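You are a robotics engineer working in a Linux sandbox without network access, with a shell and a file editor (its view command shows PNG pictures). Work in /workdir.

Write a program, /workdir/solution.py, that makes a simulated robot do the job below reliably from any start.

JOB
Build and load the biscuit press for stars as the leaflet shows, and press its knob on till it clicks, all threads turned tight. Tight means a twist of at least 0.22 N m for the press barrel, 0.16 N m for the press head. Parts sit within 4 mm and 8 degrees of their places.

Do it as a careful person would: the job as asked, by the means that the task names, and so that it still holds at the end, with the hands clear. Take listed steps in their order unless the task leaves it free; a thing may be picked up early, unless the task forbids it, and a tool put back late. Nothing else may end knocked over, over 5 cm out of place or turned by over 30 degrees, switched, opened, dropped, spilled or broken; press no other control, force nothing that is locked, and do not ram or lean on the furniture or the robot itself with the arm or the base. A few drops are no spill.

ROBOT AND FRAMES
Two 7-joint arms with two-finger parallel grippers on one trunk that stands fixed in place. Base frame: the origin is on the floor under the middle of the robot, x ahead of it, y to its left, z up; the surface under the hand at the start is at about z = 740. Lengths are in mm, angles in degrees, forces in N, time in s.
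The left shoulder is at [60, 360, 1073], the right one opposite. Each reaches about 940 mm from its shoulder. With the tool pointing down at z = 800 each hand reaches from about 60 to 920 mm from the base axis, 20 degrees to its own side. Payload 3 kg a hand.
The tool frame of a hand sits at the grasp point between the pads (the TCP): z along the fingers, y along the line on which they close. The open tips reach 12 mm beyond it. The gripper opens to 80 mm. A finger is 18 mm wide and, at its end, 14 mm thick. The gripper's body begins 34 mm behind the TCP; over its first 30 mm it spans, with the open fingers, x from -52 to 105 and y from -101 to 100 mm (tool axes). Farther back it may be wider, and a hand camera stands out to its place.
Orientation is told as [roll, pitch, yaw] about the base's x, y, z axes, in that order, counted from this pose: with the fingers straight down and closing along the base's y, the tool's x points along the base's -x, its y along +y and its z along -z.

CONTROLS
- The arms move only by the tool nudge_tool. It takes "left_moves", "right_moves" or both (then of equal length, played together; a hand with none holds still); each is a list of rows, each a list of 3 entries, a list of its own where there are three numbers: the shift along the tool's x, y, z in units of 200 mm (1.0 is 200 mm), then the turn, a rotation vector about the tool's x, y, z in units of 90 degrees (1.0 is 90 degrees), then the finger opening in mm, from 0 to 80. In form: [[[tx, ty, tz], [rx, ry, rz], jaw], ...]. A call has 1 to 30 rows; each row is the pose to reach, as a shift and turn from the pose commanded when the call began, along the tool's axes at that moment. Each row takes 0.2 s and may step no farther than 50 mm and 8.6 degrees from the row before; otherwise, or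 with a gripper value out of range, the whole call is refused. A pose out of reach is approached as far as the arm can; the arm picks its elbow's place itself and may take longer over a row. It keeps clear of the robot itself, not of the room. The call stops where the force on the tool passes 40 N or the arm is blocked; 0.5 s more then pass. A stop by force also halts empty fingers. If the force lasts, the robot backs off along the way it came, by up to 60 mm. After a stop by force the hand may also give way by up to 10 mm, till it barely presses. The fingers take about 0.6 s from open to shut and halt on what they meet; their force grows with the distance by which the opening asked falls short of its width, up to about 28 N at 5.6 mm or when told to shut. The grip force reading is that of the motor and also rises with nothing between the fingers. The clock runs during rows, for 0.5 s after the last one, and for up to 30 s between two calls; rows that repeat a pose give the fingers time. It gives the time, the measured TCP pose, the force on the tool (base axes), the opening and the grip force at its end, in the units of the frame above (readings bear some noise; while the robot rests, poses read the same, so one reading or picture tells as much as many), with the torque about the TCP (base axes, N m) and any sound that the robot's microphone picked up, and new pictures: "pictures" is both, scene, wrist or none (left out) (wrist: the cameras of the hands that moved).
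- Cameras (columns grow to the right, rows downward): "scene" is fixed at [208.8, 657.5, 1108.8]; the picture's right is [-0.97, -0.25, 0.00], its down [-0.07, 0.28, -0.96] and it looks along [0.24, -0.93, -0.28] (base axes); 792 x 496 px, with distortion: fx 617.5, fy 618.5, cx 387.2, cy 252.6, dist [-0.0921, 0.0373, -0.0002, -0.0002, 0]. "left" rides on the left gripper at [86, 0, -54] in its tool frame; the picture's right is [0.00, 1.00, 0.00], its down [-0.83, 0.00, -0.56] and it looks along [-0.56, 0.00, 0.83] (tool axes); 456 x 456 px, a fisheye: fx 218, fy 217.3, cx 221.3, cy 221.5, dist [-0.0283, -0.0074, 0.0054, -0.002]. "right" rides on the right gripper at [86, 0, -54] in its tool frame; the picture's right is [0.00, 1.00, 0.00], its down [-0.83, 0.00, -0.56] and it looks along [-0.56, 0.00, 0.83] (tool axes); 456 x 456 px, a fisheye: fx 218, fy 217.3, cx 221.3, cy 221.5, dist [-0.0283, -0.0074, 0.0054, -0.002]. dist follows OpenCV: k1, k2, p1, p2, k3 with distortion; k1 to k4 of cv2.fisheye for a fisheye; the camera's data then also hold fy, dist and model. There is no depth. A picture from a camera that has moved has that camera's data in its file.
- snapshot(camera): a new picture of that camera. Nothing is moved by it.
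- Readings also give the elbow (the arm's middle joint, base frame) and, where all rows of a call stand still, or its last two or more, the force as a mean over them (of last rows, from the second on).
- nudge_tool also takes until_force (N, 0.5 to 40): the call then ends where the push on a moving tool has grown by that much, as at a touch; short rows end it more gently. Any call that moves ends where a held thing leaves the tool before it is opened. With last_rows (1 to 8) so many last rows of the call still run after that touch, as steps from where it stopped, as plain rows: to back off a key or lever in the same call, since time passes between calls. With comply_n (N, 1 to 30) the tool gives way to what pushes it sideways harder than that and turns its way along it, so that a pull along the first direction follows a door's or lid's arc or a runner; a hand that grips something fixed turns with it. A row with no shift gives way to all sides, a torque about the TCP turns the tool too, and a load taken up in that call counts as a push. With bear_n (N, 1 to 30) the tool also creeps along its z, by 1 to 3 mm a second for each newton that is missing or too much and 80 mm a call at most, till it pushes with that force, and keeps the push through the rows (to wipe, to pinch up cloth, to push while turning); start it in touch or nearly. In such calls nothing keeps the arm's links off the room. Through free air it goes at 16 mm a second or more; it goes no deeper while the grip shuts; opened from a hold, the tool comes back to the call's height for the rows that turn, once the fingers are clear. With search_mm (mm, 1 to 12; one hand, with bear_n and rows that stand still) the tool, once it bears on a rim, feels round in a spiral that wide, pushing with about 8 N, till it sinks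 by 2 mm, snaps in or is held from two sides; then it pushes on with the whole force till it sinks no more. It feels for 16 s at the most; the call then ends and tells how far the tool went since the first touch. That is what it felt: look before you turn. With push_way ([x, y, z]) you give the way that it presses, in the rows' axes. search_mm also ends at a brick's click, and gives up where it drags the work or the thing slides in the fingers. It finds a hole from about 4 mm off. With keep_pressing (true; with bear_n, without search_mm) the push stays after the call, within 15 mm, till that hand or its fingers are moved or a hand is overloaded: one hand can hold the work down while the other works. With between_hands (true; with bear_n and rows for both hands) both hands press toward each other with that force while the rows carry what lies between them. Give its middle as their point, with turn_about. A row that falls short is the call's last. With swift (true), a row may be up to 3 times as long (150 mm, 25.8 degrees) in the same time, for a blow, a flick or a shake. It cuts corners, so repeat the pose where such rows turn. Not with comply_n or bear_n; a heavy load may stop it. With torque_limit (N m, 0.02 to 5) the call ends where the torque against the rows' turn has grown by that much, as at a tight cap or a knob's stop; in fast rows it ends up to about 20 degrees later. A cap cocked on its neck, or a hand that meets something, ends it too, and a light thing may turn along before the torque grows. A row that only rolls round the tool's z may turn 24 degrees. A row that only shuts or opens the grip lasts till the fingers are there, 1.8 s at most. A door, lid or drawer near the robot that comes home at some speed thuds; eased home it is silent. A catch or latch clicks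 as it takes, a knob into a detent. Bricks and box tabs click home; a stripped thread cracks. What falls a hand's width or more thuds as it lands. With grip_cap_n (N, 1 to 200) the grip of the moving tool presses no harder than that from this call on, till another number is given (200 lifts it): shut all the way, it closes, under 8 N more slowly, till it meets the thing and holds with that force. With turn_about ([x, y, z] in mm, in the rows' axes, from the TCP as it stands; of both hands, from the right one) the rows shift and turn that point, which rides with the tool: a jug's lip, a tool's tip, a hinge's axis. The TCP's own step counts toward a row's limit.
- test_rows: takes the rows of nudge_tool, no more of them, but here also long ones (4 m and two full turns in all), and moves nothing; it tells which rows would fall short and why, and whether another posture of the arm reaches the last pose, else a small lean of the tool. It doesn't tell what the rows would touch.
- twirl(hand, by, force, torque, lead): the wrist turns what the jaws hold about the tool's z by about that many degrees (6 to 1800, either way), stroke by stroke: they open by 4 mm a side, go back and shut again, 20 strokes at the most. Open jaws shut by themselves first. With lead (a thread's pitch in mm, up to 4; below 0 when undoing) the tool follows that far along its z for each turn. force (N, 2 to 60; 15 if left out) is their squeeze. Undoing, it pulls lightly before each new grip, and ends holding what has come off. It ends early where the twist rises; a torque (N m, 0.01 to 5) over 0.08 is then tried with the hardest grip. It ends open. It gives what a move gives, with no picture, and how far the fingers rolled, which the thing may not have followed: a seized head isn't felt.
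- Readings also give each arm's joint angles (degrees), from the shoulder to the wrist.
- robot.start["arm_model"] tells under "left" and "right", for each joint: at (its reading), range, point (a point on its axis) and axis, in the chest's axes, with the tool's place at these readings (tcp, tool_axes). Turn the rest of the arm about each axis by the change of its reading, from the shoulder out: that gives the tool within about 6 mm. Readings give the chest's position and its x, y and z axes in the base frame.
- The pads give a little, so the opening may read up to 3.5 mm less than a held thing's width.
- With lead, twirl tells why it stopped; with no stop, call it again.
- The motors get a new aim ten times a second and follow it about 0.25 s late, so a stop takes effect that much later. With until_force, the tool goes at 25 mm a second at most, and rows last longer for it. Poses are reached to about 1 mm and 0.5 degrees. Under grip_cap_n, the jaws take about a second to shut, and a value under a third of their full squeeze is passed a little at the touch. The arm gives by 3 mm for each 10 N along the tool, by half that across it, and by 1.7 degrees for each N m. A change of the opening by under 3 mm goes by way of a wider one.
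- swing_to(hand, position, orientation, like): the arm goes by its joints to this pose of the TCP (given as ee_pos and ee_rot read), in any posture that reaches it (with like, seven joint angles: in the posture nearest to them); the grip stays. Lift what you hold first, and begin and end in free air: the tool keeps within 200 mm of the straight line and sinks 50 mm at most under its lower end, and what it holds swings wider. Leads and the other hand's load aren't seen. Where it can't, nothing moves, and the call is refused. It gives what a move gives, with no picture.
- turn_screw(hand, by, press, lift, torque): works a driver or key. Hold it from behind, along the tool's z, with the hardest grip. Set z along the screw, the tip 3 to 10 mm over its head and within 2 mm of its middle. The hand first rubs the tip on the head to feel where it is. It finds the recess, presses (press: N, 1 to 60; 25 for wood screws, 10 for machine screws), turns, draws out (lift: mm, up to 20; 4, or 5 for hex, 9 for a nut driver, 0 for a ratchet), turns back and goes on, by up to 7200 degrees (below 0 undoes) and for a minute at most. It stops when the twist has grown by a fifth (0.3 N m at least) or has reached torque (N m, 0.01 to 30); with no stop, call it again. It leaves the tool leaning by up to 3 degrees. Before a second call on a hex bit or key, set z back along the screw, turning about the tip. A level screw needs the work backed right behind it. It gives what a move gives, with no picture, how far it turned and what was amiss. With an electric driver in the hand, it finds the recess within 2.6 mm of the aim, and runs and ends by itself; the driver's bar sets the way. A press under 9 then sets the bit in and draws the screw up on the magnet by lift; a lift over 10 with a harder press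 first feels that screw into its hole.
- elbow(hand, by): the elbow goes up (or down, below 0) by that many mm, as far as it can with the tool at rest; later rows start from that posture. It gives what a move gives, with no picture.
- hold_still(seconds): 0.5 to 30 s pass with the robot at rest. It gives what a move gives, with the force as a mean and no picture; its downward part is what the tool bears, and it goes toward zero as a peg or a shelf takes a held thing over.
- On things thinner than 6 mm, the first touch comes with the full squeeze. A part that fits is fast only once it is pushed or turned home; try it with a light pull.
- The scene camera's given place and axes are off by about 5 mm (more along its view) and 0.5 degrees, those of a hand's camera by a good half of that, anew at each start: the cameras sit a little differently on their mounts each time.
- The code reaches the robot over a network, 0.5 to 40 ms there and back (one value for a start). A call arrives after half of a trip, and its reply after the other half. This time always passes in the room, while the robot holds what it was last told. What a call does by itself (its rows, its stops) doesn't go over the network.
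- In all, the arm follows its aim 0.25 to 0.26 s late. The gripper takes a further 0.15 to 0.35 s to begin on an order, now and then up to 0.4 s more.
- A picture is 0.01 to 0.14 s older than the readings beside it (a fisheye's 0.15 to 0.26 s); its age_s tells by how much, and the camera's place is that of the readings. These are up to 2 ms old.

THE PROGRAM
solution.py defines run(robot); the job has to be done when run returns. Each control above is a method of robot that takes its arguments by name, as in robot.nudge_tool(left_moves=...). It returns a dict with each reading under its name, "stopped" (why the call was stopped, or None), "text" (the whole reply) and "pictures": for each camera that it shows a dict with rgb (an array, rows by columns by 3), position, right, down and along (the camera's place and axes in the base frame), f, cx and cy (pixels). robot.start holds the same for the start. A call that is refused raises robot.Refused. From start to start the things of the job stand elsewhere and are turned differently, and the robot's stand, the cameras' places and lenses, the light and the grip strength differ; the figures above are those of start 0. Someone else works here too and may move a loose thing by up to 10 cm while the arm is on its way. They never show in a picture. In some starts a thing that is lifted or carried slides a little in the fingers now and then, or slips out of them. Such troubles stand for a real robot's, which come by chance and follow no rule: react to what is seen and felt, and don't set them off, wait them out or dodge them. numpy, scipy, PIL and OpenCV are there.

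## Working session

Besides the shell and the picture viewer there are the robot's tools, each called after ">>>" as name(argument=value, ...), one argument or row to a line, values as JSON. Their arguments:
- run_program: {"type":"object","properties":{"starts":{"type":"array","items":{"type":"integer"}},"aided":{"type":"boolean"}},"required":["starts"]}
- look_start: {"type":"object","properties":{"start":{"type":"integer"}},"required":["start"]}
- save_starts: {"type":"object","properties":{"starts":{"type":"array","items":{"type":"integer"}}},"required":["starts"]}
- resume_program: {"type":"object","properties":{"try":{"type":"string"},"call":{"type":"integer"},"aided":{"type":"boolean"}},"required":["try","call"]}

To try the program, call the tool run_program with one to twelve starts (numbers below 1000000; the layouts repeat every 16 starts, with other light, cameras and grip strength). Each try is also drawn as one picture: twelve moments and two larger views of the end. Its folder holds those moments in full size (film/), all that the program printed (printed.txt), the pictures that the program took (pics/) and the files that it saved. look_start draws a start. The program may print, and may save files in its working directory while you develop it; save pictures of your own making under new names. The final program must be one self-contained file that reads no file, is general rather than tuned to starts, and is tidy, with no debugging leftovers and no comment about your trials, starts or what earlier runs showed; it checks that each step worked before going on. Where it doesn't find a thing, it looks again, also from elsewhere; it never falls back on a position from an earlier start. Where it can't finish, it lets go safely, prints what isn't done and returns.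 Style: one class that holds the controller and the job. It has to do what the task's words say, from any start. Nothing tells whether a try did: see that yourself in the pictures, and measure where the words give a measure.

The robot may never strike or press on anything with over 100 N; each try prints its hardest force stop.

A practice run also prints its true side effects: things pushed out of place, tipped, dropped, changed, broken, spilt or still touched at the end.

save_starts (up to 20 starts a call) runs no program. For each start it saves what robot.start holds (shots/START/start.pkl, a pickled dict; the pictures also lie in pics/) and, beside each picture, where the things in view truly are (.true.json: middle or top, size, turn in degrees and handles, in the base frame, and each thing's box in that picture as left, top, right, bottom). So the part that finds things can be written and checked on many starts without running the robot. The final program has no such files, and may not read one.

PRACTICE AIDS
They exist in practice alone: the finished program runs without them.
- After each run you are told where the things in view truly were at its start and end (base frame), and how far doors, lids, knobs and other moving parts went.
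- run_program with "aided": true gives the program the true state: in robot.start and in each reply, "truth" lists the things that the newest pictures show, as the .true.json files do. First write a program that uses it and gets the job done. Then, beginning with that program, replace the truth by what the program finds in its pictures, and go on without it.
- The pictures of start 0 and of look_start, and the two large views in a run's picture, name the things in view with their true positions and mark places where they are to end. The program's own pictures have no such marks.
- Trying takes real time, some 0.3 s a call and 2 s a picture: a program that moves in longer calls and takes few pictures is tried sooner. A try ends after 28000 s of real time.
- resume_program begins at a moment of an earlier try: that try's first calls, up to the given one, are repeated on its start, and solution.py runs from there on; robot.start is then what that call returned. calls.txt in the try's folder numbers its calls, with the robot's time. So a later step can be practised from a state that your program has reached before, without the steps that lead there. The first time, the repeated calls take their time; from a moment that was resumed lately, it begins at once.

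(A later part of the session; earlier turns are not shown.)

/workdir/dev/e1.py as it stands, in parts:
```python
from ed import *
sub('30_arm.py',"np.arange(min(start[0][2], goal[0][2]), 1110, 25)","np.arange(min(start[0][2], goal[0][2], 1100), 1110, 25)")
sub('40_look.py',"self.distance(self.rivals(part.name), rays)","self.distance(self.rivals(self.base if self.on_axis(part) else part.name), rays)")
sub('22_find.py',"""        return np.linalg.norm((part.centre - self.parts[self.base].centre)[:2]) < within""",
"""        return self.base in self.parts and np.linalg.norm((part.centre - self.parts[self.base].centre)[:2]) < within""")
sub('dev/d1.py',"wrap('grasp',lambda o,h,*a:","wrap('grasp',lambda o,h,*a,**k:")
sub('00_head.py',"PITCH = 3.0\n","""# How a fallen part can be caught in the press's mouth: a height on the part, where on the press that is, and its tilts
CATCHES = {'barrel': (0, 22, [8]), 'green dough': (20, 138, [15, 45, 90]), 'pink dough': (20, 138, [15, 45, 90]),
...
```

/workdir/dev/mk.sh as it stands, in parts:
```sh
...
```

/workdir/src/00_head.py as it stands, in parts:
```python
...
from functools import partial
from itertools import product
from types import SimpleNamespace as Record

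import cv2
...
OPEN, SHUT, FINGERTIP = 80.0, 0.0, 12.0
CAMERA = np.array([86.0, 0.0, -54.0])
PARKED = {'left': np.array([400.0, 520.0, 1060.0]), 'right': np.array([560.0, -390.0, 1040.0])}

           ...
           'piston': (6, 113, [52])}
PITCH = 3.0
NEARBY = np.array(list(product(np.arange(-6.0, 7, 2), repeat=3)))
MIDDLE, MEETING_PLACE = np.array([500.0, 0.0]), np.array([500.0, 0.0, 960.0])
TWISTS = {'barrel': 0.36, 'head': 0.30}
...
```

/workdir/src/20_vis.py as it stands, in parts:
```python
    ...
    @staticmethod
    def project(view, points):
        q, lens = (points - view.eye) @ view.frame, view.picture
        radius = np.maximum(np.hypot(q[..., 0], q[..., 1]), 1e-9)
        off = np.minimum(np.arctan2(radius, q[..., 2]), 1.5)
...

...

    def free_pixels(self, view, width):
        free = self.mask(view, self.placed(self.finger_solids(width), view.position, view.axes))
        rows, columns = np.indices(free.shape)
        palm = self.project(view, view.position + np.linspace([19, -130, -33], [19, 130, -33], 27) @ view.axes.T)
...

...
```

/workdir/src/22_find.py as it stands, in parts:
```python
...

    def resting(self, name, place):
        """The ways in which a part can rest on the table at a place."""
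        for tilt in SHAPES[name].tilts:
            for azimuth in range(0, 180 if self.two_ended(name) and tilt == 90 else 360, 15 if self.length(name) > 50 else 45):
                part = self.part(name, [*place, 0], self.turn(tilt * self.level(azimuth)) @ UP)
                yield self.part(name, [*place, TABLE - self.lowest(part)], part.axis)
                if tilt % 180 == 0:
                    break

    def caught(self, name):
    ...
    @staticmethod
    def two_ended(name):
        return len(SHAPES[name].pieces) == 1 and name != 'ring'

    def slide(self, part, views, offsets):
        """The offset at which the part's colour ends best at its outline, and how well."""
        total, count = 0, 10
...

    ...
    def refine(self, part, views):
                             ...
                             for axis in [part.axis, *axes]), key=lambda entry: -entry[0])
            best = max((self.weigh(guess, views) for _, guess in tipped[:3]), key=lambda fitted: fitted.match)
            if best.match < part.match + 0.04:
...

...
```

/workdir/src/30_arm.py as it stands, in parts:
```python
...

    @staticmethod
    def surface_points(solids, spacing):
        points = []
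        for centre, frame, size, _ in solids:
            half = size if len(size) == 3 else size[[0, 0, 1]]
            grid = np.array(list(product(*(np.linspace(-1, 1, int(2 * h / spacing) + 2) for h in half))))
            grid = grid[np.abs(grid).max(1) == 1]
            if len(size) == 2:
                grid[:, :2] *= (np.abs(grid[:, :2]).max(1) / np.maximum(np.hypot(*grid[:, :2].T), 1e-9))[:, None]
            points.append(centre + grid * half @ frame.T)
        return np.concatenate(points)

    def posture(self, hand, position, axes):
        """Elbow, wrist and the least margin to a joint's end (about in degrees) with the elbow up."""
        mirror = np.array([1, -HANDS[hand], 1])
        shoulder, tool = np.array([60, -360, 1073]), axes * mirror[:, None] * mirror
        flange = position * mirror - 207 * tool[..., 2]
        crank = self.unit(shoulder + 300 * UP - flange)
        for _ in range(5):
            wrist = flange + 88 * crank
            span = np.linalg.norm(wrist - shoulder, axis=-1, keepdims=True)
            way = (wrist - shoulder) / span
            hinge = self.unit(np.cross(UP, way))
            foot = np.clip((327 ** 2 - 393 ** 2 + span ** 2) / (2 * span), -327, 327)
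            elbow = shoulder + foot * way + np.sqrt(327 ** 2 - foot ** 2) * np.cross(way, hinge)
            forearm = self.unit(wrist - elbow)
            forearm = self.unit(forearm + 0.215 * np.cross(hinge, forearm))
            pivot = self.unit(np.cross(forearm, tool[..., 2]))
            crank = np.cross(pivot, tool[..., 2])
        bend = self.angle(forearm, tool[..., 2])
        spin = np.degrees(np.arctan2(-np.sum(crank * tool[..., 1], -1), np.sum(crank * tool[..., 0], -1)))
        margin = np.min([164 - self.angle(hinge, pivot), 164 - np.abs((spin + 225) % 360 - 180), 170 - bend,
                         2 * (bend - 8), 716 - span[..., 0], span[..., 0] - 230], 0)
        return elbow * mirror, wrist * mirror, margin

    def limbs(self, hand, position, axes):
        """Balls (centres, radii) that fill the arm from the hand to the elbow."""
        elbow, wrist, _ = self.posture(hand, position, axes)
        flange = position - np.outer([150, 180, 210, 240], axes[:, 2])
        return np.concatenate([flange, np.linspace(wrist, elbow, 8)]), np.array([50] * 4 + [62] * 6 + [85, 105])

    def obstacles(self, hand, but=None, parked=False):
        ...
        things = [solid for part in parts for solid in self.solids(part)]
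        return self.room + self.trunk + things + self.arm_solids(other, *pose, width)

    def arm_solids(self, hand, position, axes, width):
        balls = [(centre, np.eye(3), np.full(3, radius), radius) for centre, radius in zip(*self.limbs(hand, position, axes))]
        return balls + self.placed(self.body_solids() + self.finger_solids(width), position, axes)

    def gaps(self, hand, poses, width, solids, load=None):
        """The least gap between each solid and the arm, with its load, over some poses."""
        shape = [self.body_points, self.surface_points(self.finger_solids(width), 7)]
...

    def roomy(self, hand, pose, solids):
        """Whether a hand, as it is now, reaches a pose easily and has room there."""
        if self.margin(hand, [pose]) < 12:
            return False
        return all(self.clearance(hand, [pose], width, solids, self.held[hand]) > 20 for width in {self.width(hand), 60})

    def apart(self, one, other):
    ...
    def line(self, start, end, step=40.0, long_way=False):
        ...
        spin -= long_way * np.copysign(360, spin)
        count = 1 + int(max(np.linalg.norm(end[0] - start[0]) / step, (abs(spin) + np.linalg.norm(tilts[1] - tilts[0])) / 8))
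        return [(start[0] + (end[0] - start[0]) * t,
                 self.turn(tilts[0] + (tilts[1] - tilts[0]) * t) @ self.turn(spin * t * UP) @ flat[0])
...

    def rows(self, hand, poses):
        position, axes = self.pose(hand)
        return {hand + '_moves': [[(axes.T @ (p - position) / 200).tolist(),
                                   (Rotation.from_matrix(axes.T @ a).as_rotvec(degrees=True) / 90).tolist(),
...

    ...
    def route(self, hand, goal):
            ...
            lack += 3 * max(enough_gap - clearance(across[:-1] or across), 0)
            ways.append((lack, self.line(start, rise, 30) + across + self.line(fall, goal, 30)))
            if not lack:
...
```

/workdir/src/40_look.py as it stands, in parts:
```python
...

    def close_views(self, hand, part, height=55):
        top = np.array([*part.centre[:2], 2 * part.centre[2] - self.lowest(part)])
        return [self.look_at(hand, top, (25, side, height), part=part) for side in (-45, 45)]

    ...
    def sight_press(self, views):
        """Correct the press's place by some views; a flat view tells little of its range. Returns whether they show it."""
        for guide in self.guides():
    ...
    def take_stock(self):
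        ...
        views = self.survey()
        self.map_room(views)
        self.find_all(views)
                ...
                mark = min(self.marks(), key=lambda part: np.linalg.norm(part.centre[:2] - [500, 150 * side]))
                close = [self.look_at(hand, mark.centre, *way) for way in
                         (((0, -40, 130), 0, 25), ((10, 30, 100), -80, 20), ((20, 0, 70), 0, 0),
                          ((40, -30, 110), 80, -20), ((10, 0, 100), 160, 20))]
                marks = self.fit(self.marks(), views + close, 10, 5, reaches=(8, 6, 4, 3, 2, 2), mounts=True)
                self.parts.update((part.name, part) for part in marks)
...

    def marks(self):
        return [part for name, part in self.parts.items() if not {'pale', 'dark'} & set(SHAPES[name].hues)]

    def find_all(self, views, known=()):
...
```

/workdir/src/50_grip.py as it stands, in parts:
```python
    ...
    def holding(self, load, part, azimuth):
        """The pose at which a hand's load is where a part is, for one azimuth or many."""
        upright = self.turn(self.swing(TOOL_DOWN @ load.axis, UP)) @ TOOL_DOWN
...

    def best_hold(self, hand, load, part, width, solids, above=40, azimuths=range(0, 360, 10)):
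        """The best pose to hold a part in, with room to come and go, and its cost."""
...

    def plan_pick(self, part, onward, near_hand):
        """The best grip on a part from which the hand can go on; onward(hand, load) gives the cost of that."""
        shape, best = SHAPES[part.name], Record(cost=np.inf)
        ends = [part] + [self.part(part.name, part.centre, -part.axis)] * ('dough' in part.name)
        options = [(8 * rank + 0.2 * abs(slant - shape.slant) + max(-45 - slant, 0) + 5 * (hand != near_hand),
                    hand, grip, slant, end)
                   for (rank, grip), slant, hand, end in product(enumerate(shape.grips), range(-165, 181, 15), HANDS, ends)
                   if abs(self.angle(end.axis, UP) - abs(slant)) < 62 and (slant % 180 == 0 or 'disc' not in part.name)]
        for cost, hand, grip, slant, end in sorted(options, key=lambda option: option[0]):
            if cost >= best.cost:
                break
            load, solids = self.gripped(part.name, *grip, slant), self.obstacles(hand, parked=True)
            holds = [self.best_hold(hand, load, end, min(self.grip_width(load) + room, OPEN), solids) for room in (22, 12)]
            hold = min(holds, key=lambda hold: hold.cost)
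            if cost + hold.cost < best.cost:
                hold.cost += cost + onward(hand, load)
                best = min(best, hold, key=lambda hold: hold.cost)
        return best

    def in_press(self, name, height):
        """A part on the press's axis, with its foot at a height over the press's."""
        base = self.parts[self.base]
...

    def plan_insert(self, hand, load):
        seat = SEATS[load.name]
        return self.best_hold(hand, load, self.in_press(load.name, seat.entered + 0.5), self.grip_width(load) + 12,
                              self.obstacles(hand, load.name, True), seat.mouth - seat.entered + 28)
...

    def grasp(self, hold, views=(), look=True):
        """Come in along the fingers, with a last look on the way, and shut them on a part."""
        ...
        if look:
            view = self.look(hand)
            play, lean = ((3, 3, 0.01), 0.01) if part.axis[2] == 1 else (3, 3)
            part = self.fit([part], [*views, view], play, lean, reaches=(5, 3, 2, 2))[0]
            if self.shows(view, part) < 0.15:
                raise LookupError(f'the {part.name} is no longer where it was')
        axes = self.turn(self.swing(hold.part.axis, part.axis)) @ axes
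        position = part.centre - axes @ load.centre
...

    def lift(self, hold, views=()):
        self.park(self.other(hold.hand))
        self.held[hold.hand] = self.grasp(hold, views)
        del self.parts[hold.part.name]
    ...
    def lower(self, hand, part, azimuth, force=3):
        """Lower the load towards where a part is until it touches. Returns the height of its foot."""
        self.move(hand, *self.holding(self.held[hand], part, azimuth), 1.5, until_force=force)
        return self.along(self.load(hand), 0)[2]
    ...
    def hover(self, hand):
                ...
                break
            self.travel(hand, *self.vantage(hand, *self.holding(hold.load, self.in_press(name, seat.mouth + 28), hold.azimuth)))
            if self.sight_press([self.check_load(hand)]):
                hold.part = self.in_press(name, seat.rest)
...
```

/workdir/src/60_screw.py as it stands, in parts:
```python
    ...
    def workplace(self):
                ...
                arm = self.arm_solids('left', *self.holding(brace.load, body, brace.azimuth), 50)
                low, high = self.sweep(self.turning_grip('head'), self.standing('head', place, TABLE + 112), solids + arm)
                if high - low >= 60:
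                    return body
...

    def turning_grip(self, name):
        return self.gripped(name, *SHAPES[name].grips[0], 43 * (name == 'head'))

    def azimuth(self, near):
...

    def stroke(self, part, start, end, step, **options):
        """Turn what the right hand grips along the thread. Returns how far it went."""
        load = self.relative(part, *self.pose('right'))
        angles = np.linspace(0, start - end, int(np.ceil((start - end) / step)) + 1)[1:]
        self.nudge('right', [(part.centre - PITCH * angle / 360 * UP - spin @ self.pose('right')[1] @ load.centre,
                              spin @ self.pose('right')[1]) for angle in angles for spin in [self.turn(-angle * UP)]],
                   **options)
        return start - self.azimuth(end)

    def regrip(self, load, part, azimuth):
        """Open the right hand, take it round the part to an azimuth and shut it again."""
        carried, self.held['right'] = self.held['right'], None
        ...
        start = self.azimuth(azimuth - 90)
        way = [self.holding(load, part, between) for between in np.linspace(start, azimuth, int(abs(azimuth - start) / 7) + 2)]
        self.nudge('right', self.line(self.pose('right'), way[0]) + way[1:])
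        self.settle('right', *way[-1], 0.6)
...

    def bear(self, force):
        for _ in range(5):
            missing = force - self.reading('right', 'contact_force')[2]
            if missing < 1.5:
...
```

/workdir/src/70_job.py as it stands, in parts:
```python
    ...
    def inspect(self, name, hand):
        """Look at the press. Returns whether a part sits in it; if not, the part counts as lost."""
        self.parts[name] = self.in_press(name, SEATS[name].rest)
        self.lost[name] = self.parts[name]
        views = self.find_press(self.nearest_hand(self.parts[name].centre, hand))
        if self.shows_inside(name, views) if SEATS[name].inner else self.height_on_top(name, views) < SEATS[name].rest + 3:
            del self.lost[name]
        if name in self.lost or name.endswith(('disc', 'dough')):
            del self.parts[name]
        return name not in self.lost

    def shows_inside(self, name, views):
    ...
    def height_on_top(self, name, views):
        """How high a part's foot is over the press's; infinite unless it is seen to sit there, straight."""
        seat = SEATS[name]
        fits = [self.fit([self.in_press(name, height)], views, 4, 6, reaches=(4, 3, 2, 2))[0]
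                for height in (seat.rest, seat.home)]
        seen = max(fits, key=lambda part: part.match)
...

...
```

```bash
cd /workdir/dev; rm -rf /tmp/src_040; cp -r ../src /tmp/src_040; cat > /tmp/e.py <<'E'
from ed import *
method('20_vis.py','fit','''
    @staticmethod
    def leverage(edge, pivot, frame):
        """How far edge points move along their normals for a shift along, and a turn about, a frame's axes."""
        return np.c_[edge.normals @ frame, np.radians(np.cross(edge.points - pivot, edge.normals)) @ frame]

    def equations(self, parts, views, frame, reach, mounts):
        """For each edge point: how parts and mounts move it, how many pixels it is off, its weight and its part."""
        blocks = []
        for (index, part), view in product(enumerate(parts), views):
            edge = self.edges(part, view, reach)
            rows = np.zeros((len(edge.shift), len(parts) + 2, 6))
            rows[:, index] = self.leverage(edge, part.centre, frame)
            if mounts:
                rows[:, len(parts) + list(HANDS).index(view.hand)] = -self.leverage(edge, view.eye, view.frame)
            rows = rows.reshape(len(rows), 6 * len(parts) + 12) / edge.pixel[:, None]
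            blocks.append((rows, edge.shift / edge.pixel, edge.weight, np.full(len(rows), index)))
        return [np.concatenate(block) for block in zip(*blocks)]

    def fit(self, parts, views, play, lean, frame=np.eye(3), reaches=(6, 4, 3, 2, 2), mounts=False):
        """Move parts (and, if asked, the camera mounts) till their outlines lie on the pictures' edges.

        play and lean tell how far they may shift along the frame's axes and tilt about them.
        Each part that is returned has a match, from 0 to 1.
        """
        first, parts = parts, [self.part(part.name, part.centre, part.axis) for part in parts]
        leeway = [np.r_[np.ones(3) * play, np.ones(3) * lean]] * len(parts) + [MOUNT_PLAY] * 2
        stiff = np.concatenate(leeway) ** -2.0
        for reach in reaches:
            rows, shifts, weights, owners = self.equations(parts, views, frame, reach, mounts)
            gone = [np.r_[(new.centre - old.centre) @ frame, self.swing(old.axis, new.axis) @ frame]
                    for old, new in zip(first, parts)]
            gone, step = np.concatenate([*gone, *self.mount.values()]), np.zeros(len(stiff))
            for scale in (reach / 2, reach / 3, reach / 4):
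                trusted = rows.T * weights / (1 + ((shifts - rows @ step) / scale) ** 2) ** 2
                step = np.linalg.solve(trusted @ rows + np.diag(stiff), trusted @ shifts - stiff * gone)
            support, steps = weights * np.exp(-((shifts - rows @ step) / 0.8) ** 2), step.reshape(-1, 6)
            for index, part in enumerate(parts):
                part.centre = part.centre + frame @ steps[index, :3]
                part.axis = self.turn(frame @ steps[index, 3:]) @ part.axis
                part.match = support[owners == index].sum() / (np.sum(owners == index) + 10)
            if mounts:
                self.mount = {hand: self.mount[hand] + change for hand, change in zip(HANDS, steps[-2:])}
                for view in views:
                    self.place_camera(view)
        return parts
''')
sub('00_head.py',"CAMERA = np.array([86.0, 0.0, -54.0])\n","CAMERA, MOUNT_PLAY = np.array([86.0, 0.0, -54.0]), np.array([3, 3, 3, 0.4, 0.4, 0.4])\n")
sub('20_vis.py','''    def project(view, points):
''','''    def project(view, points):
        """The pixels at which a fisheye sees some points."""
''')
sub('20_vis.py','''    def free_pixels(self, view, width):
''','''    def free_pixels(self, view, width):
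        """1 where a picture shows the room, 0 where it shows the hand or lies outside the lens's circle."""
''')
method('22_find.py','map_room','''
    def patches(self, views, hue, height, least_area):
        """The cells of each large patch of a hue on a level plane, the largest first."""
        labels, count = ndimage.label(ndimage.binary_opening(self.chart(views, [hue], height) > 0.6, np.ones((3, 3))))
        patches = sorted((GRID[labels == label + 1] for label in range(count)), key=len, reverse=True)
        return [patch for patch in patches if len(patch) * CELL ** 2 > least_area]

    def map_room(self, views):
        """Find the table with the walls along it, the boards and the leaflet."""
        table = np.concatenate(self.patches(views, 'ground', TABLE, 2e4))
        self.table = low, high = np.percentile(table, [0.05, 99.95], axis=0)
        walls = [self.box([-2000, -2000, 0], [2000, low[1], 3000]), self.box([high[0], -2000, 0], [3000, 2000, 3000])]
        self.boards = []
        for patch in self.patches(views, 'teal', BOARD, 1e4):
            centre, size, yaw = cv2.minAreaRect(patch.astype(np.float32))
            half = np.array(size) / 2 + CELL
            self.boards.append(self.box([*-half, TABLE], [*half, BOARD], self.turn(yaw * UP), [*centre, 0]))
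        self.leaflet = self.find_leaflet(views)
        self.room[1:] = walls + self.boards + self.leaflet

    def find_leaflet(self, views):
        """The leaflet's solids, found by the strip of paper at its foot."""
        paper, found = self.chart(views, ['pale', 'dark'], TABLE), []
        cells = np.stack(np.meshgrid(*[np.arange(-70, 71) * CELL] * 2, [0], indexing='ij'), -1)[:, :, 0]
        for yaw in range(-30, 31, 2):
            deep, wide, _ = np.moveaxis(cells @ self.turn(yaw * UP), -1, 0)
            inside = (np.abs(deep - 15) < 15) & (np.abs(wide) < LEAFLET.width / 2)
            around = ~inside & (np.abs(deep) < 30) & (np.abs(wide) < LEAFLET.width / 2 + 30)
            score = cv2.filter2D(paper, -1, inside / inside.sum() - around / around.sum())
            score[((GRID < self.table[0]) | (GRID > self.table[1] - [100, 0])).any(-1)] = 0
            found.append((score.max(), yaw, GRID.reshape(-1, 2)[score.argmax()]))
        score, yaw, foot = max(found, key=lambda entry: entry[0])
        frame, foot, side = self.turn(yaw * UP), np.array([*foot, TABLE]), LEAFLET.width / 2 + 5
        page = self.box([-2, -side, 0], [12, side, LEAFLET.length], frame @ self.turn([0, LEAFLET.lean, 0]), foot)
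        return [page, self.box([0, -side, 0], [220, side, 3], frame, foot)] if score > 0.4 else []
''')
method('22_find.py','resting','''
    def resting(self, name, place):
        """The ways in which a part can rest on the table at a place."""
        for tilt in SHAPES[name].tilts:
            sweep = 1 if tilt % 180 == 0 else 180 if self.two_ended(name) and tilt == 90 else 360
            for azimuth in range(0, sweep, 15 if self.length(name) > 50 else 45):
                part = self.part(name, [*place, 0], self.turn(tilt * self.level(azimuth)) @ UP)
                yield self.part(name, [*place, TABLE - self.lowest(part)], part.axis)
''')
sub('22_find.py','''    def two_ended(name):
''','''    def two_ended(name):
        """Whether a part looks the same both ways up."""
''')
sub('22_find.py','''        """The offset at which the part's colour ends best at its outline, and how well."""''','''        """Shift a part by the offset at which its colour ends best at its outline. Returns a score and the part."""''')
s=open('/workdir/src/30_arm.py').read()
if not s.startswith('\n'): open('/workdir/src/30_arm.py','w').write('\n'+s)
method('30_arm.py','arm_solids','''
    def arm_solids(self, hand, position, axes, width):
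        centres, radii = self.limbs(hand, position, axes)
        balls = [(centre, np.eye(3), np.full(3, radius), radius) for centre, radius in zip(centres, radii)]
        return balls + self.placed(self.body_solids() + self.finger_solids(width), position, axes)
''')
method('30_arm.py','roomy','''
    def roomy(self, hand, pose, solids):
        """Whether a hand reaches a pose easily and has room there, as it is now and with its fingers apart."""
        gaps = (self.clearance(hand, [pose], width, solids, self.held[hand]) for width in (self.width(hand), 60))
        return self.margin(hand, [pose]) > 12 and all(gap > 20 for gap in gaps)
''')
sub('30_arm.py','''        count = 1 + int(max(np.linalg.norm(end[0] - start[0]) / step, (abs(spin) + np.linalg.norm(tilts[1] - tilts[0])) / 8))
''','''        turning = abs(spin) + np.linalg.norm(tilts[1] - tilts[0])
        count = 1 + int(max(np.linalg.norm(end[0] - start[0]) / step, turning / 8))
''')
sub('30_arm.py','self.line(fall, goal, 30)','self.line(fall, goal, 12)')
sub('30_arm.py','''    def rows(self, hand, poses):
''','''    def rows(self, hand, poses):
        """Poses as the rows that nudge_tool takes."""
''')
sub('40_look.py','''        """Correct the press's place by some views; a flat view tells little of its range. Returns whether they show it."""''','''        """Correct the press's place by some views, a flat one only across its ray. Returns whether they show it."""''')
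sub('40_look.py','''    def close_views(self, hand, part, height=55):
''','''    def close_views(self, hand, part, height=55):
        """Two views of a part, from its left and its right."""
''')
sub('40_look.py','''    def marks(self):
''','''    def marks(self):
        """The coloured parts, whose outlines are the sharpest."""
''')
sub('40_look.py',"""                close = [self.look_at(hand, mark.centre, *way) for way in
                         (((0, -40, 130), 0, 25), ((10, 30, 100), -80, 20), ((20, 0, 70), 0, 0),
                          ((40, -30, 110), 80, -20), ((10, 0, 100), 160, 20))]
""","""                close = [self.look_at(hand, mark.centre, *way) for way in MOUNT_VIEWS]
""")
sub('00_head.py',"PARKED = {","""# The views from which a camera's seat on its mount is learnt: where a part is in tool axes, swivel and tilt
MOUNT_VIEWS = [((0, -40, 130), 0, 25), ((10, 30, 100), -80, 20), ((20, 0, 70), 0, 0), ((40, -30, 110), 80, -20),
               ((10, 0, 100), 160, 20)]
PARKED = {""")
method('50_grip.py','plan_pick','''
    def plan_pick(self, part, onward, near_hand):
        """The best grip on a part from which the hand can go on; onward(hand, load) gives the cost of that."""
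        shape, best = SHAPES[part.name], Record(cost=np.inf)
        ends = [part] + [self.part(part.name, part.centre, -part.axis)] * ('dough' in part.name)
        slants = (0, 180) if 'disc' in part.name else range(-165, 181, 15)
        options = [(8 * rank + 0.2 * abs(slant - shape.slant) + max(-45 - slant, 0) + 5 * (hand != near_hand),
                    hand, self.gripped(part.name, *grip, slant), end)
                   for (rank, grip), slant, hand, end in product(enumerate(shape.grips), slants, HANDS, ends)
                   if abs(self.angle(end.axis, UP) - abs(slant)) < 62]
        for cost, hand, load, end in sorted(options, key=lambda option: option[0]):
            if cost >= best.cost:
                break
            solids = self.obstacles(hand, parked=True)
            widths = [min(self.grip_width(load) + room, OPEN) for room in (22, 12)]
            hold = min((self.best_hold(hand, load, end, width, solids) for width in widths), key=COST)
            if cost + hold.cost < best.cost:
                hold.cost += cost + onward(hand, load)
                best = min(best, hold, key=COST)
        return best
''')
sub('00_head.py',"from itertools import product\n","from itertools import product\nfrom operator import attrgetter\n")
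sub('00_head.py',"PITCH = 3.0\n","PITCH = 3.0\nCOST, MATCH = attrgetter('cost'), attrgetter('match')\n")
sub('60_screw.py','key=lambda hold: hold.cost','key=COST')
sub('22_find.py','key=lambda fitted: fitted.match','key=MATCH'); sub('22_find.py','key=lambda part: part.match','key=MATCH'); sub('70_job.py','key=lambda part: part.match','key=MATCH')
sub('50_grip.py','self.holding(self.held[hand], ','self.carrying(hand, ')
sub('60_screw.py','''                low, high = self.sweep(self.turning_grip('head'), self.standing('head', place, TABLE + 112), solids + arm)
''','''                head = self.standing('head', place, TABLE + SEATS['head'].home)
                low, high = self.sweep(self.turning_grip('head'), head, solids + arm)
''')
sub('70_job.py',"self.holding(self.held['right'], ","self.carrying('right', ")
sub('50_grip.py','''    def best_hold(''','''    def carrying(self, hand, part, azimuth):
        """The pose at which what a hand now holds is where a part is."""
        return self.holding(self.held[hand], part, azimuth)

    def best_hold(''')
sub('50_grip.py','''        """The pose at which a hand's load is where a part is, for one azimuth or many."""''','''        """The pose at which a load, given in tool axes, is where a part is; for one azimuth or many."""''')
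sub('50_grip.py','''            self.travel(hand, *self.vantage(hand, *self.holding(hold.load, self.in_press(name, seat.mouth + 28), hold.azimuth)))
''','''            over_mouth = self.carrying(hand, self.in_press(name, seat.mouth + 28), hold.azimuth)
            self.travel(hand, *self.vantage(hand, *over_mouth))
''')
sub('50_grip.py','''    def plan_insert(self, hand, load):
''','''    def plan_insert(self, hand, load):
        """The best hold for lowering a load into the press."""
''')
sub('50_grip.py','''    def lift(self, hold, views=()):
''','''    def lift(self, hold, views=()):
        """Grasp a part and raise it clear of what it rests on."""
''')
sub('60_screw.py','''        way = [self.holding(load, part, between) for between in np.linspace(start, azimuth, int(abs(azimuth - start) / 7) + 2)]
''','''        azimuths = np.linspace(start, azimuth, int(abs(azimuth - start) / 7) + 2)
        way = list(zip(*self.holding(load, part, azimuths)))
''')
method('60_screw.py','stroke','''
    def stroke(self, part, start, end, step, **options):
        """Turn what the right hand grips along the thread. Returns how far it went."""
        position, axes = self.pose('right')
        poses = []
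        for angle in np.linspace(0, start - end, int(np.ceil((start - end) / step)) + 1)[1:]:
            spin = self.turn(-angle * UP)
            poses.append((part.centre + spin @ (position - part.centre) - PITCH * angle / 360 * UP, spin @ axes))
        self.nudge('right', poses, **options)
        return start - self.azimuth(end)
''')
sub('60_screw.py','''    def bear(self, force):
''','''    def bear(self, force):
        """Lower the right hand until it presses down with a force."""
''')
sub('60_screw.py','''    def turning_grip(self, name):
''','''    def turning_grip(self, name):
        """The right hand's grip for screwing; the head is taken at a slant, past the piston's rod."""
''')
sub('70_job.py','''        if self.shows_inside(name, views) if SEATS[name].inner else self.height_on_top(name, views) < SEATS[name].rest + 3:
            del self.lost[name]
        if name in self.lost or name.endswith(('disc', 'dough')):
            del self.parts[name]
        return name not in self.lost
''','''        seated = self.shows_inside(name, views) if seat.inner else self.height_on_top(name, views) < seat.rest + 3
        if seated:
            del self.lost[name]
        if not seated or name.endswith(('disc', 'dough')):
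            del self.parts[name]
        return seated
''')
sub('70_job.py','''        self.parts[name] = self.in_press(name, SEATS[name].rest)
        self.lost[name] = self.parts[name]
''','''        seat = SEATS[name]
        self.lost[name] = self.parts[name] = self.in_press(name, seat.rest)
''')
sub('70_job.py','''        for self.troubles in range(10):
            try:
                if self.troubles:
''','''        for troubles in range(10):
            self.troubles = troubles
            try:
                if troubles:
''')
sub('70_job.py','except (LookupError, ValueError, self.robot.Refused)','except (LookupError, ValueError, cv2.error, self.robot.Refused)')
sub('70_job.py','''    def withdraw(self):
''','''    def withdraw(self):
        """Leave both hands empty and clear of the work."""
''')
E
PYTHONPATH=. python3 /tmp/e.py; ./mk.sh; cd ..; grep -nE '^.{121,}$' solution.py; wc -l solution.py; sed -n 1,112p solution.py
```

```text
1587 solution.py
"""Build and load the biscuit press for stars, as its leaflet shows.

Lengths are in mm, angles in degrees, forces in N and twists in N m. Every
part is a stack of round pieces, found by matching its outline in the pictures
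of the hand cameras. A solid is (centre, frame, size, rounding), with size
(radius, half length) for a cylinder and three half edges for a box.
"""
from functools import partial
from itertools import product
from operator import attrgetter
from types import SimpleNamespace as Record

import cv2
import numpy as np
from scipy import ndimage
from scipy.spatial.transform import Rotation

UP = np.array([0.0, 0.0, 1.0])
TOOL_DOWN = np.diag([-1.0, 1.0, -1.0])
HANDS = {'left': 1, 'right': -1}
TABLE, BOARD, DISC_RACK = 740.0, 750.0, 758.0
OPEN, SHUT, FINGERTIP = 80.0, 0.0, 12.0
CAMERA, MOUNT_PLAY = np.array([86.0, 0.0, -54.0]), np.array([3, 3, 3, 0.4, 0.4, 0.4])
# The views from which a camera's seat on its mount is learnt: where a part is in tool axes, swivel and tilt
MOUNT_VIEWS = [((0, -40, 130), 0, 25), ((10, 30, 100), -80, 20), ((20, 0, 70), 0, 0), ((40, -30, 110), 80, -20),
               ((10, 0, 100), 160, 20)]
PARKED = {'left': np.array([400.0, 520.0, 1060.0]), 'right': np.array([560.0, -390.0, 1040.0])}

# log(red / green) and log(green / blue), counted from those of the table's wood
HUES = {'wood': (0, 0), 'teal': (-.42, -.42), 'green': (-.47, .14), 'pink': (.21, -.42), 'red': (.8, -.22),
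        'rose': (.5, -.29), 'yellow': (.03, .7), 'blue': (-.64, -.76), 'purple': (.1, -.92),
        'pale': (-.19, -.32)}

# pieces: (radius, bottom, top, rounding); rims: (radius, height, the end it is seen from);
# tilts: how the part can come to rest; grips: (height over the foot, depth beyond the TCP), the best first;
# slant: the best angle between the fingers and the part's axis
DISC = dict(pieces=[(24.5, 0, 6, 2)], rims=[], tilts=[0, 55], grips=[(4.5, 10.5)], slant=0)
DOUGH = dict(pieces=[(20.5, 0, 40, 3.6)], rims=[], tilts=[0, 90], grips=[(31, 5)], slant=0)
SHAPES = {
    'star disc': Record(hues=['yellow'], **DISC),
    'cross disc': Record(hues=['blue'], **DISC),
    'bar disc': Record(hues=['purple'], **DISC),
    'green dough': Record(hues=['green'], **DOUGH),
    'pink dough': Record(hues=['pink'], **DOUGH),
    'head': Record(hues=['red', 'rose'], pieces=[(29, 0, 18, 1), (11, 18, 26, 1)],
                   rims=[(6.7, 26, 1), (9.3, 11.6, -1)], tilts=[0, 90, 156, 180],
                   grips=[(13.3, 4.4), (9, 4)], slant=45),
    'knob': Record(hues=['dark'], pieces=[(12, 0, 16, .5), (18, 16, 26, 1.5), (13, 24, 30, 3)], rims=[],
                   tilts=[0, 70, 125, 180], grips=[(21, 4), (21, 8)], slant=0),
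    'barrel': Record(hues=['pale'], pieces=[(25, 0, 110, .5)], rims=[],
                     tilts=[0, 90], grips=[(97, 2), (75, 5), (45, 5), (13, 2)], slant=0),
    'piston': Record(hues=['pale'], pieces=[(21, 0, 12, .5), (6, 12, 85, .5), (4, 85, 97, .5)], rims=[(21, 12, 1)],
                     tilts=[0, 100], grips=[(74, 2), (55, 7), (6, 4)], slant=0),
    'ring': Record(hues=['pale'], pieces=[(29, 0, 24, .5)], rims=[(29, 24, 1)],
                   tilts=[0], grips=[(17, 3)], slant=0),
    'body': Record(hues=['pale', 'green', 'pink', 'yellow'], pieces=[(29, 0, 24, .5), (25, 24, 124, .5)],
                   rims=[(29, 24, 1), (25, 124, 1)], tilts=[0, 90], grips=[(111, 2), (85, 5), (13, 4)], slant=0),
}

# The leaflet's order. Heights of a part's foot over the press's: where it is above all that it could meet,
# below which it has surely entered, where it comes to rest, and where it ends when screwed or pressed home.
SEATS = {
    'star disc': Record(inner=True, mouth=24, entered=21, rest=8, home=8),
    'barrel': Record(inner=False, mouth=24, entered=22, rest=20, home=14),
    'green dough': Record(inner=True, mouth=124, entered=112, rest=14, home=14),
    'pink dough': Record(inner=True, mouth=124, entered=112, rest=54, home=54),
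    'piston': Record(inner=True, mouth=124, entered=100, rest=94, home=94),
    'head': Record(inner=False, mouth=191, entered=121, rest=118, home=112),
    'knob': Record(inner=False, mouth=191, entered=186, rest=179, home=179),
}
# How a fallen part can be caught in the press's mouth: a height on the part, where on the press that is, and its tilts
CATCHES = {'barrel': (0, 22, [8]), 'green dough': (20, 138, [15, 45, 90]), 'pink dough': (20, 138, [15, 45, 90]),
           'piston': (6, 113, [52])}
PITCH = 3.0
COST, MATCH = attrgetter('cost'), attrgetter('match')
NEARBY = np.array(list(product(np.arange(-6.0, 7, 2), repeat=3)))
MIDDLE, MEETING_PLACE = np.array([500.0, 0.0]), np.array([500.0, 0.0, 960.0])
TWISTS = {'barrel': 0.36, 'head': 0.30}
LEAFLET = Record(width=420, length=328, lean=36)
CELL = 4.0
GRID = np.stack(np.meshgrid(np.arange(240, 1300, CELL), np.arange(-900, 760, CELL), indexing='ij'), -1)


class BiscuitPress:
    """The controller of both arms, and the job."""

    def __init__(self, robot):
        self.robot, self.state = robot, robot.start
        self.jaws = dict.fromkeys(HANDS, OPEN)
        self.held = dict.fromkeys(HANDS)  # each hand's load, in tool axes
        self.mount = {hand: np.zeros(6) for hand in HANDS}
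        self.awkward = {hand: [] for hand in HANDS}  # poses that an arm failed to get to
        self.wood, self.last_view = {}, {}
        self.parts, self.lost = {}, {}
        self.base, self.added = 'ring', []  # the press's foot, and what has been put on it
        self.troubles, self.upset = 0, False
        self.table, self.boards, self.leaflet = None, [], []
        self.room = [self.box([-2000, -2000, 0], [2000, 2000, TABLE])]
        self.trunk = [self.box([-200, -300, 0], [115, 300, 1150])]
        self.body_points = self.surface_points(self.body_solids(), 12)

    # ------------------------------------------------------------ geometry

    @staticmethod
    def unit(v):
        return v / np.maximum(np.linalg.norm(v, axis=-1, keepdims=True), 1e-9)

    @staticmethod
    def turn(degrees):
        """The rotation matrix of a rotation vector."""
        return Rotation.from_rotvec(degrees, degrees=True).as_matrix()
```

```bash
cd /workdir/dev; cat > t4.py <<'E'
from s1 import *
ims=[]
for run,st in [('037',176)]+[('038',s) for s in range(177,189)]+[('034',109),('036',174),('034',111)]:
    D=get(run,st); b=new(); vs=[view(b,d) for d in D[:8]]; b.map_room(vs)
    if not b.leaflet: print('no leaflet',st); continue
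    c,f,s,_=b.leaflet[0]
    v=max(vs,key=lambda v:-abs(v.eye[1]-c[1])-abs(v.eye[0]-(c[0]-330)))
    u,w=np.meshgrid(np.linspace(215,-215,380),np.linspace(165,-165,290))
    P=c+u[...,None]*f[:,1]+w[...,None]*f[:,2]-5*f[:,0]
    ims.append(np.clip(b.sample(v.rgb,b.project(v,P))*1.4,0,255).astype(np.uint8))
sheet(ims,'/tmp/o.png',4)
E
python3 t4.py; ./mk.sh d1.py d3.py
```

```text
(no output)
```

View /tmp/o.png

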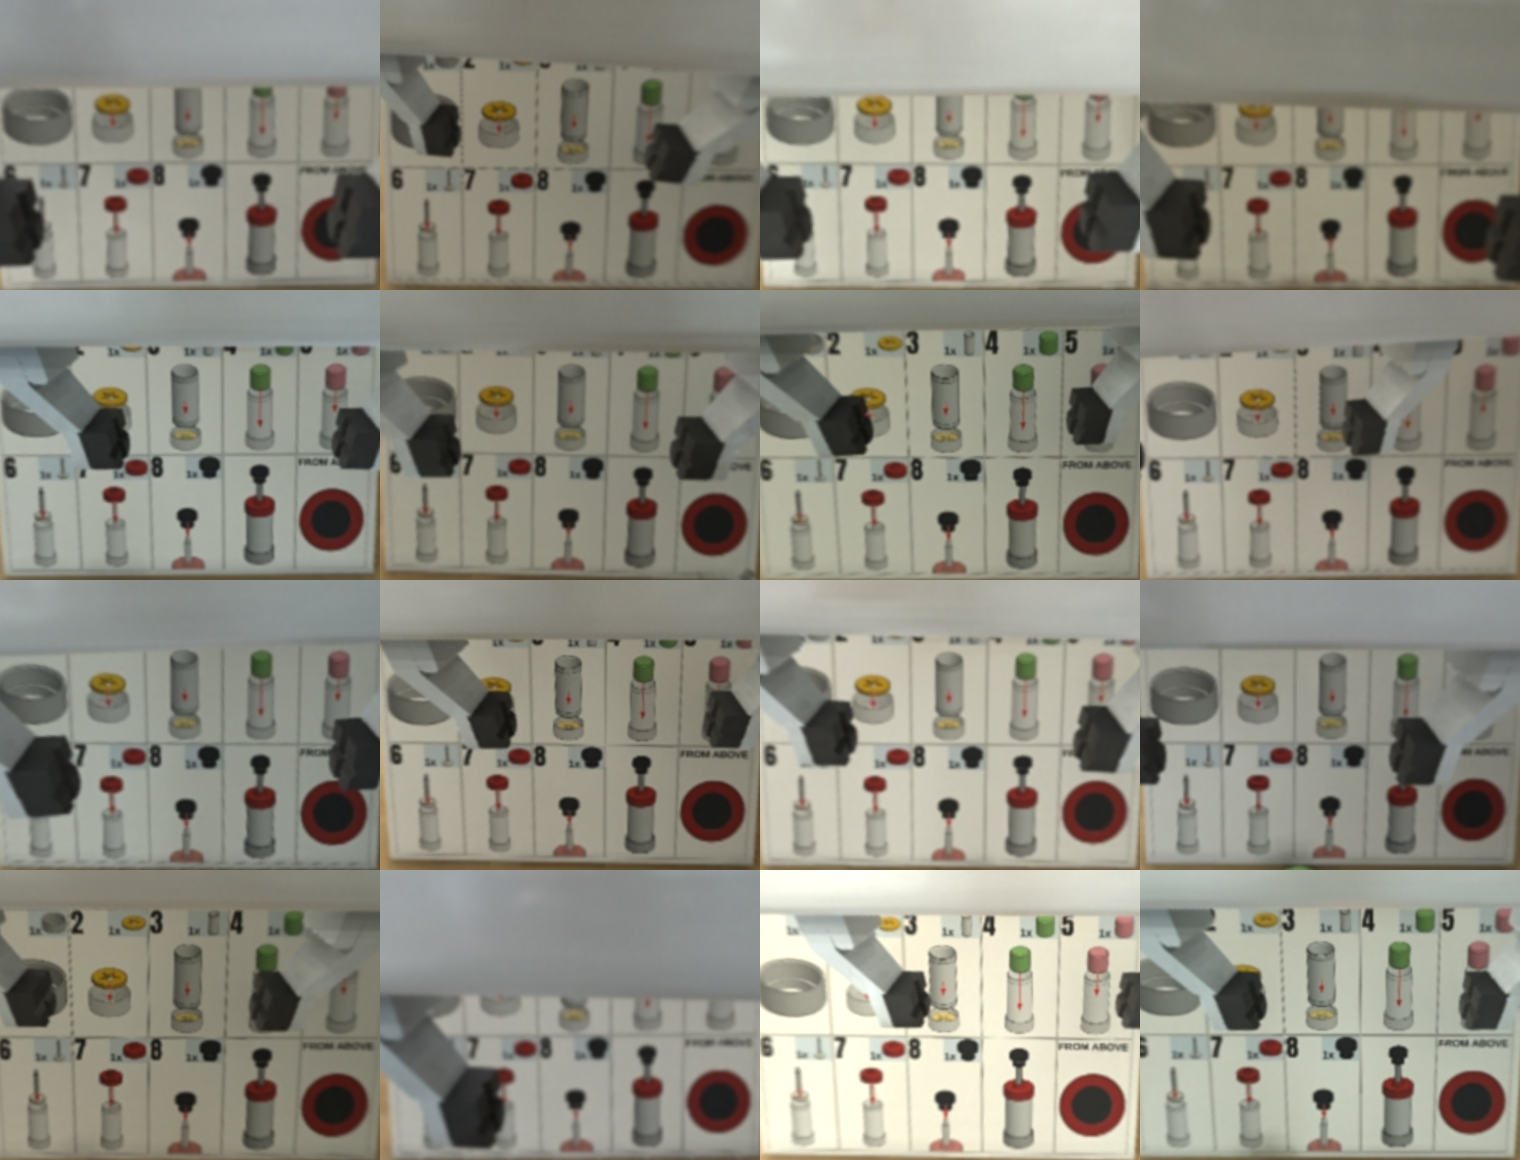

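>>> run_program(
  starts=[205],
  aided=true,
)

```text
start 205: the program ran to its end; ended at 1343 s after 625 calls; force stops 0; side effects: none; picture: runs/041_start205/film.png
truly, at the start (base frame, mm): nose ring middle [552.0, -5.0, 752.0], turned -52.0 degrees; star disc middle [400.0, 158.0, 761.0], turned 94.0 degrees; chilled green dough middle [360.0, 239.0, 770.0], turned 112.0 degrees; chilled pink dough middle [608.0, 235.0, 770.0], turned 165.0 degrees; press piston middle [495.0, -180.0, 798.0], turned -59.0 degrees; press barrel middle [391.0, -225.0, 805.0], turned 62.0 degrees; press head middle [460.0, -342.0, 763.0], turned -81.0 degrees; press knob middle [312.0, -243.0, 755.0], turned -27.0 degrees; parts board middle [480.0, -285.0, 745.0], turned -90.0 degrees; bar disc middle [579.0, 169.0, 761.0], turned 94.0 degrees; cross disc middle [489.0, 163.0, 761.0], turned 94.0 degrees; disc board middle [487.0, 205.0, 749.0], turned -86.0 degrees; press leaflet middle [773.0, -17.0, 873.0], turned -86.0 degrees
truly, at the end (base frame, mm): nose ring middle [551.0, -5.0, 752.0], turned 20.0 degrees; chilled green dough middle [551.0, -7.0, 774.0], turned -88.0 degrees; chilled pink dough middle [550.0, -5.0, 814.0], turned 95.0 degrees; press piston middle [558.0, 26.0, 879.0], turned -149.0 degrees; press barrel middle [551.0, -5.0, 809.0], turned 148.0 degrees; press head middle [460.0, -342.0, 763.0], turned -81.0 degrees; press knob middle [312.0, -243.0, 755.0], turned -27.0 degrees; parts board middle [480.0, -285.0, 745.0], turned -90.0 degrees
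DONE
Trying again: the green dough was let fall
Trying again: the piston was let fall
Trying again: the piston is not in its place
Trying again: the piston is no longer where it was
Trying again: the piston is no longer where it was
Trying again: the piston is no longer where it was
Trying again: the piston is no longer where it was
Trying again: the piston is no longer where it was
Trying again: the p
```

```bash
cd /workdir/runs; awk '/add PISTON/{f=1} f' 041_start205/log.txt | cut -c1-170 | head -48; cd ../dev; python3 v.py 041 205 | tr ' ' '\n' | awk -F: '$1>340 && $1<480' | tr '\n' ' '
```

```text
 341   597 add PISTON
 347   608   locate piston [ 493.5 -180.8  798.7] m0.59 [-1.5 -0.8  0.7] t1/0
 347   608   plan_pick right c14 az200 slant15 w34
 352   643   grasp right c14 az200 slant15 w34 w10.7
   !! 354 heard: thud
   DROP piston [554.6 -49.5 955.3]
Trying again: the piston was let fall
 358   652 add PISTON
 366   666   locate piston [640.4 -24.5 752.8] m0.51 [-0.6 -0.5 -0.2] t102/102
 366   666   plan_pick none
 366   666 rearrange 
 366   666   plan_pick left c335 az80 slant105 w54
 376   704   grasp left c335 az80 slant105 w54 w40.8
 377   705 set_down 
       slid [-0.5  0.7  2.2] 0.39
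 381   714   check_load load [-1.4 -0.2 -3. ] t100/99
 395   740   locate piston [442.   24.9 752.1] m0.49 [-1.  -0.1 -0.9] t101/102
 395   740   plan_pick right c111 az350 slant90 w64
 407   771   grasp right c111 az350 slant90 w64 w41.1
       slid [-0.1 -0.5 -0.2] 0.28
 414   787   check_load load [-0.1 -0.4 -1.2] t0/1
       sight body [-2.2 -2.8 -0. ] 0.52
 414   787   hover right c32 az100 slant90 w54 press [-1.6 -3.5  0. ] t0/0
 416   793   lower foot 128.6 aim err [ 1.3 -0.8] F[ 0.2  0.1 -1.1] M[ 1. -3.  4.]
 422   798   lower foot 126.8 aim err [ 0.2 -0. ] F[-0.6 -0.7  0.1] M[-1. -1.  1.]
       sight body [ 0.5  2.2 -0. ] 0.54
       inside 0.91 False
 433   816   inspect piston False press [-1.2 -1.3  0. ] t0/0 truth ([558.0, 26.0, 879.0], 51)
Trying again: the piston is not in its place
 434   818 add PISTON
       sight body [ 0.1  0.  -0. ] 0.52
       inside 0.91 False
 440   825   inspect piston False press [-1.  -1.3  0. ] t0/0 truth ([558.0, 26.0, 879.0], 51)
 448   837   locate piston [556.3  24.8 879.4] m0.30 [-1.7 -1.2  0.4] t51/51
 448   837   plan_pick left c17 az110 slant0 w34
Trying again: the piston is no longer where it was
 454   870 add PISTON
       sight body [-0.1 -0.1 -0. ] 0.53
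       inside 0.90 False
 463   884   inspect piston False press [-1.1 -1.4  0. ] t0/0 truth ([558.0, 26.0, 879.0], 51)
 471   897   locate piston [556.3  24.6 879.4] m0.31 [-1.7 -1.4  0.4] t51/51
 471   897   plan_pick left c17 az110 slant0 w34
Trying again: the piston is no longer where it was
 477   935 add PISTON
       sight body [ 0.   0.1 -0. ] 0.52
       inside 0.92 False
 486   949   inspect piston False press [-1.1 -1.3  0. ] t0/0 truth ([558.0, 26.0, 879.0], 51)
 494   961   locate piston [556.3  24.6 879.5] m0.31 [-1.7 -1.4  0.5] t51/51
341:inspectL 345:locateR 347:locateR 349:graspR 360:locateR 362:locateR 364:locateR 366:locateR 372:graspL 381:check_loadL 393:locateR 395:locateR 399:graspR 414:check_loadR 429:inspectR 431:inspectR 433:inspectR 436:inspectR 438:inspectR 440:inspectR 442:locateR 444:locateR 446:locateR 448:locateR 453:graspL 459:inspectR 461:inspectR 463:inspectR 465:locateR 467:locateR 469:locateR 471:locateR 476:graspL 
```

```bash
cd /workdir/dev; python3 v.py 041 205 448:@piston 453:@piston 453
```

```text
(no output)
```

View /tmp/o.png

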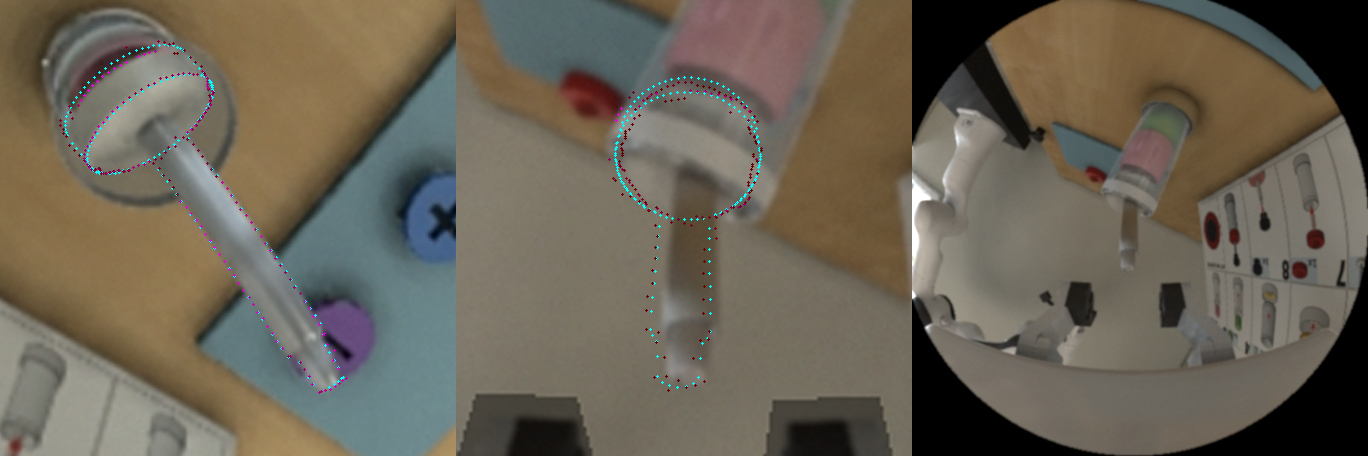

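```bash
cd /workdir/dev; cat > /tmp/e.py <<'E'
from ed import *
sub('50_grip.py','''            view = self.look(hand)
            play, lean = ((3, 3, 0.01), 0.01) if part.axis[2] == 1 else (3, 3)
            part = self.fit([part], [*views, view], play, lean, reaches=(5, 3, 2, 2))[0]
            if self.shows(view, part) < 0.15:
                raise LookupError(f'the {part.name} is no longer where it was')
''','''            part = self.last_look(hand, part, views)
''')
sub('50_grip.py','''    def grasp(self, hold''','''    def last_look(self, hand, part, views):
        """Correct a part's pose by one more view. A part that is found at the same place again needn't show in it."""
        view = self.look(hand)
        play, lean = ((3, 3, 0.01), 0.01) if part.axis[2] == 1 else (3, 3)
        seen = self.fit([part], [*views, view], play, lean, reaches=(5, 3, 2, 2))[0]
        if self.shows(view, seen) > 0.15:
            return seen
        if any(np.linalg.norm(part.centre - place) < 4 for place in self.doubted):
            return part
        self.doubted.append(part.centre.copy())
        raise LookupError(f'the {part.name} is no longer where it was')

    def grasp(self, hold''')
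sub('05_init.py',"""        self.parts, self.lost = {}, {}
""","""        self.parts, self.lost = {}, {}
        self.doubted = []  # places where a last look failed to show a part
""")
sub('50_grip.py','''        """The best hold for lowering a load into the press."""
        seat = SEATS[load.name]
''','''        """The best hold for lowering a load into the press, which takes a grip high enough on it."""
        seat = SEATS[load.name]
        if seat.inner and -self.along(load, 0) @ load.axis < (seat.mouth - seat.entered) / 2:
            return Record(cost=np.inf)
''')
E
PYTHONPATH=. python3 /tmp/e.py; ./mk.sh; cd ..; grep -nE '^.{121,}$' solution.py; grep -n "print\|# dev" solution.py; cd dev; python3 - <<'E'
from s3 import *
D,b=scene('041',205,395); ready(b); p=b.parts['piston']; vs=[V(b,d) for d in D if d['n'] in (393,395)]
p=b.note(b.search('piston',vs,p.centre)); t=time.time()
print(H(b.plan_pick(p,lambda hand,load:b.plan_insert(hand,load).cost,'right')),time.time()-t)
for n in ('star disc','green dough','piston'):
    for g in SHAPES[n].grips:
        print(n,g,[round(-b.along(l,0)@l.axis,1) for s in (0,45,90,-45,120) for l in [b.gripped(n,*g,s)]])
E
```

```text
1577:                print(f'Trying again: {trouble}')
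1579:                print(f'Giving up: {trouble}')
1594:            print('Not done:', ', '.join(words for words, _ in steps))
right c123 az170 slant-90 w34 h55 14.271726846694946
star disc (4.5, 10.5) [np.float64(15.0), np.float64(11.9), np.float64(4.5), np.float64(11.9), np.float64(-0.7)]
green dough (31, 5) [np.float64(36.0), np.float64(34.5), np.float64(31.0), np.float64(34.5), np.float64(28.5)]
piston (74, 2) [np.float64(76.0), np.float64(75.4), np.float64(74.0), np.float64(75.4), np.float64(73.0)]
piston (55, 7) [np.float64(62.0), np.float64(59.9), np.float64(55.0), np.float64(59.9), np.float64(51.5)]
piston (6, 4) [np.float64(10.0), np.float64(8.8), np.float64(6.0), np.float64(8.8), np.float64(4.0)]
```

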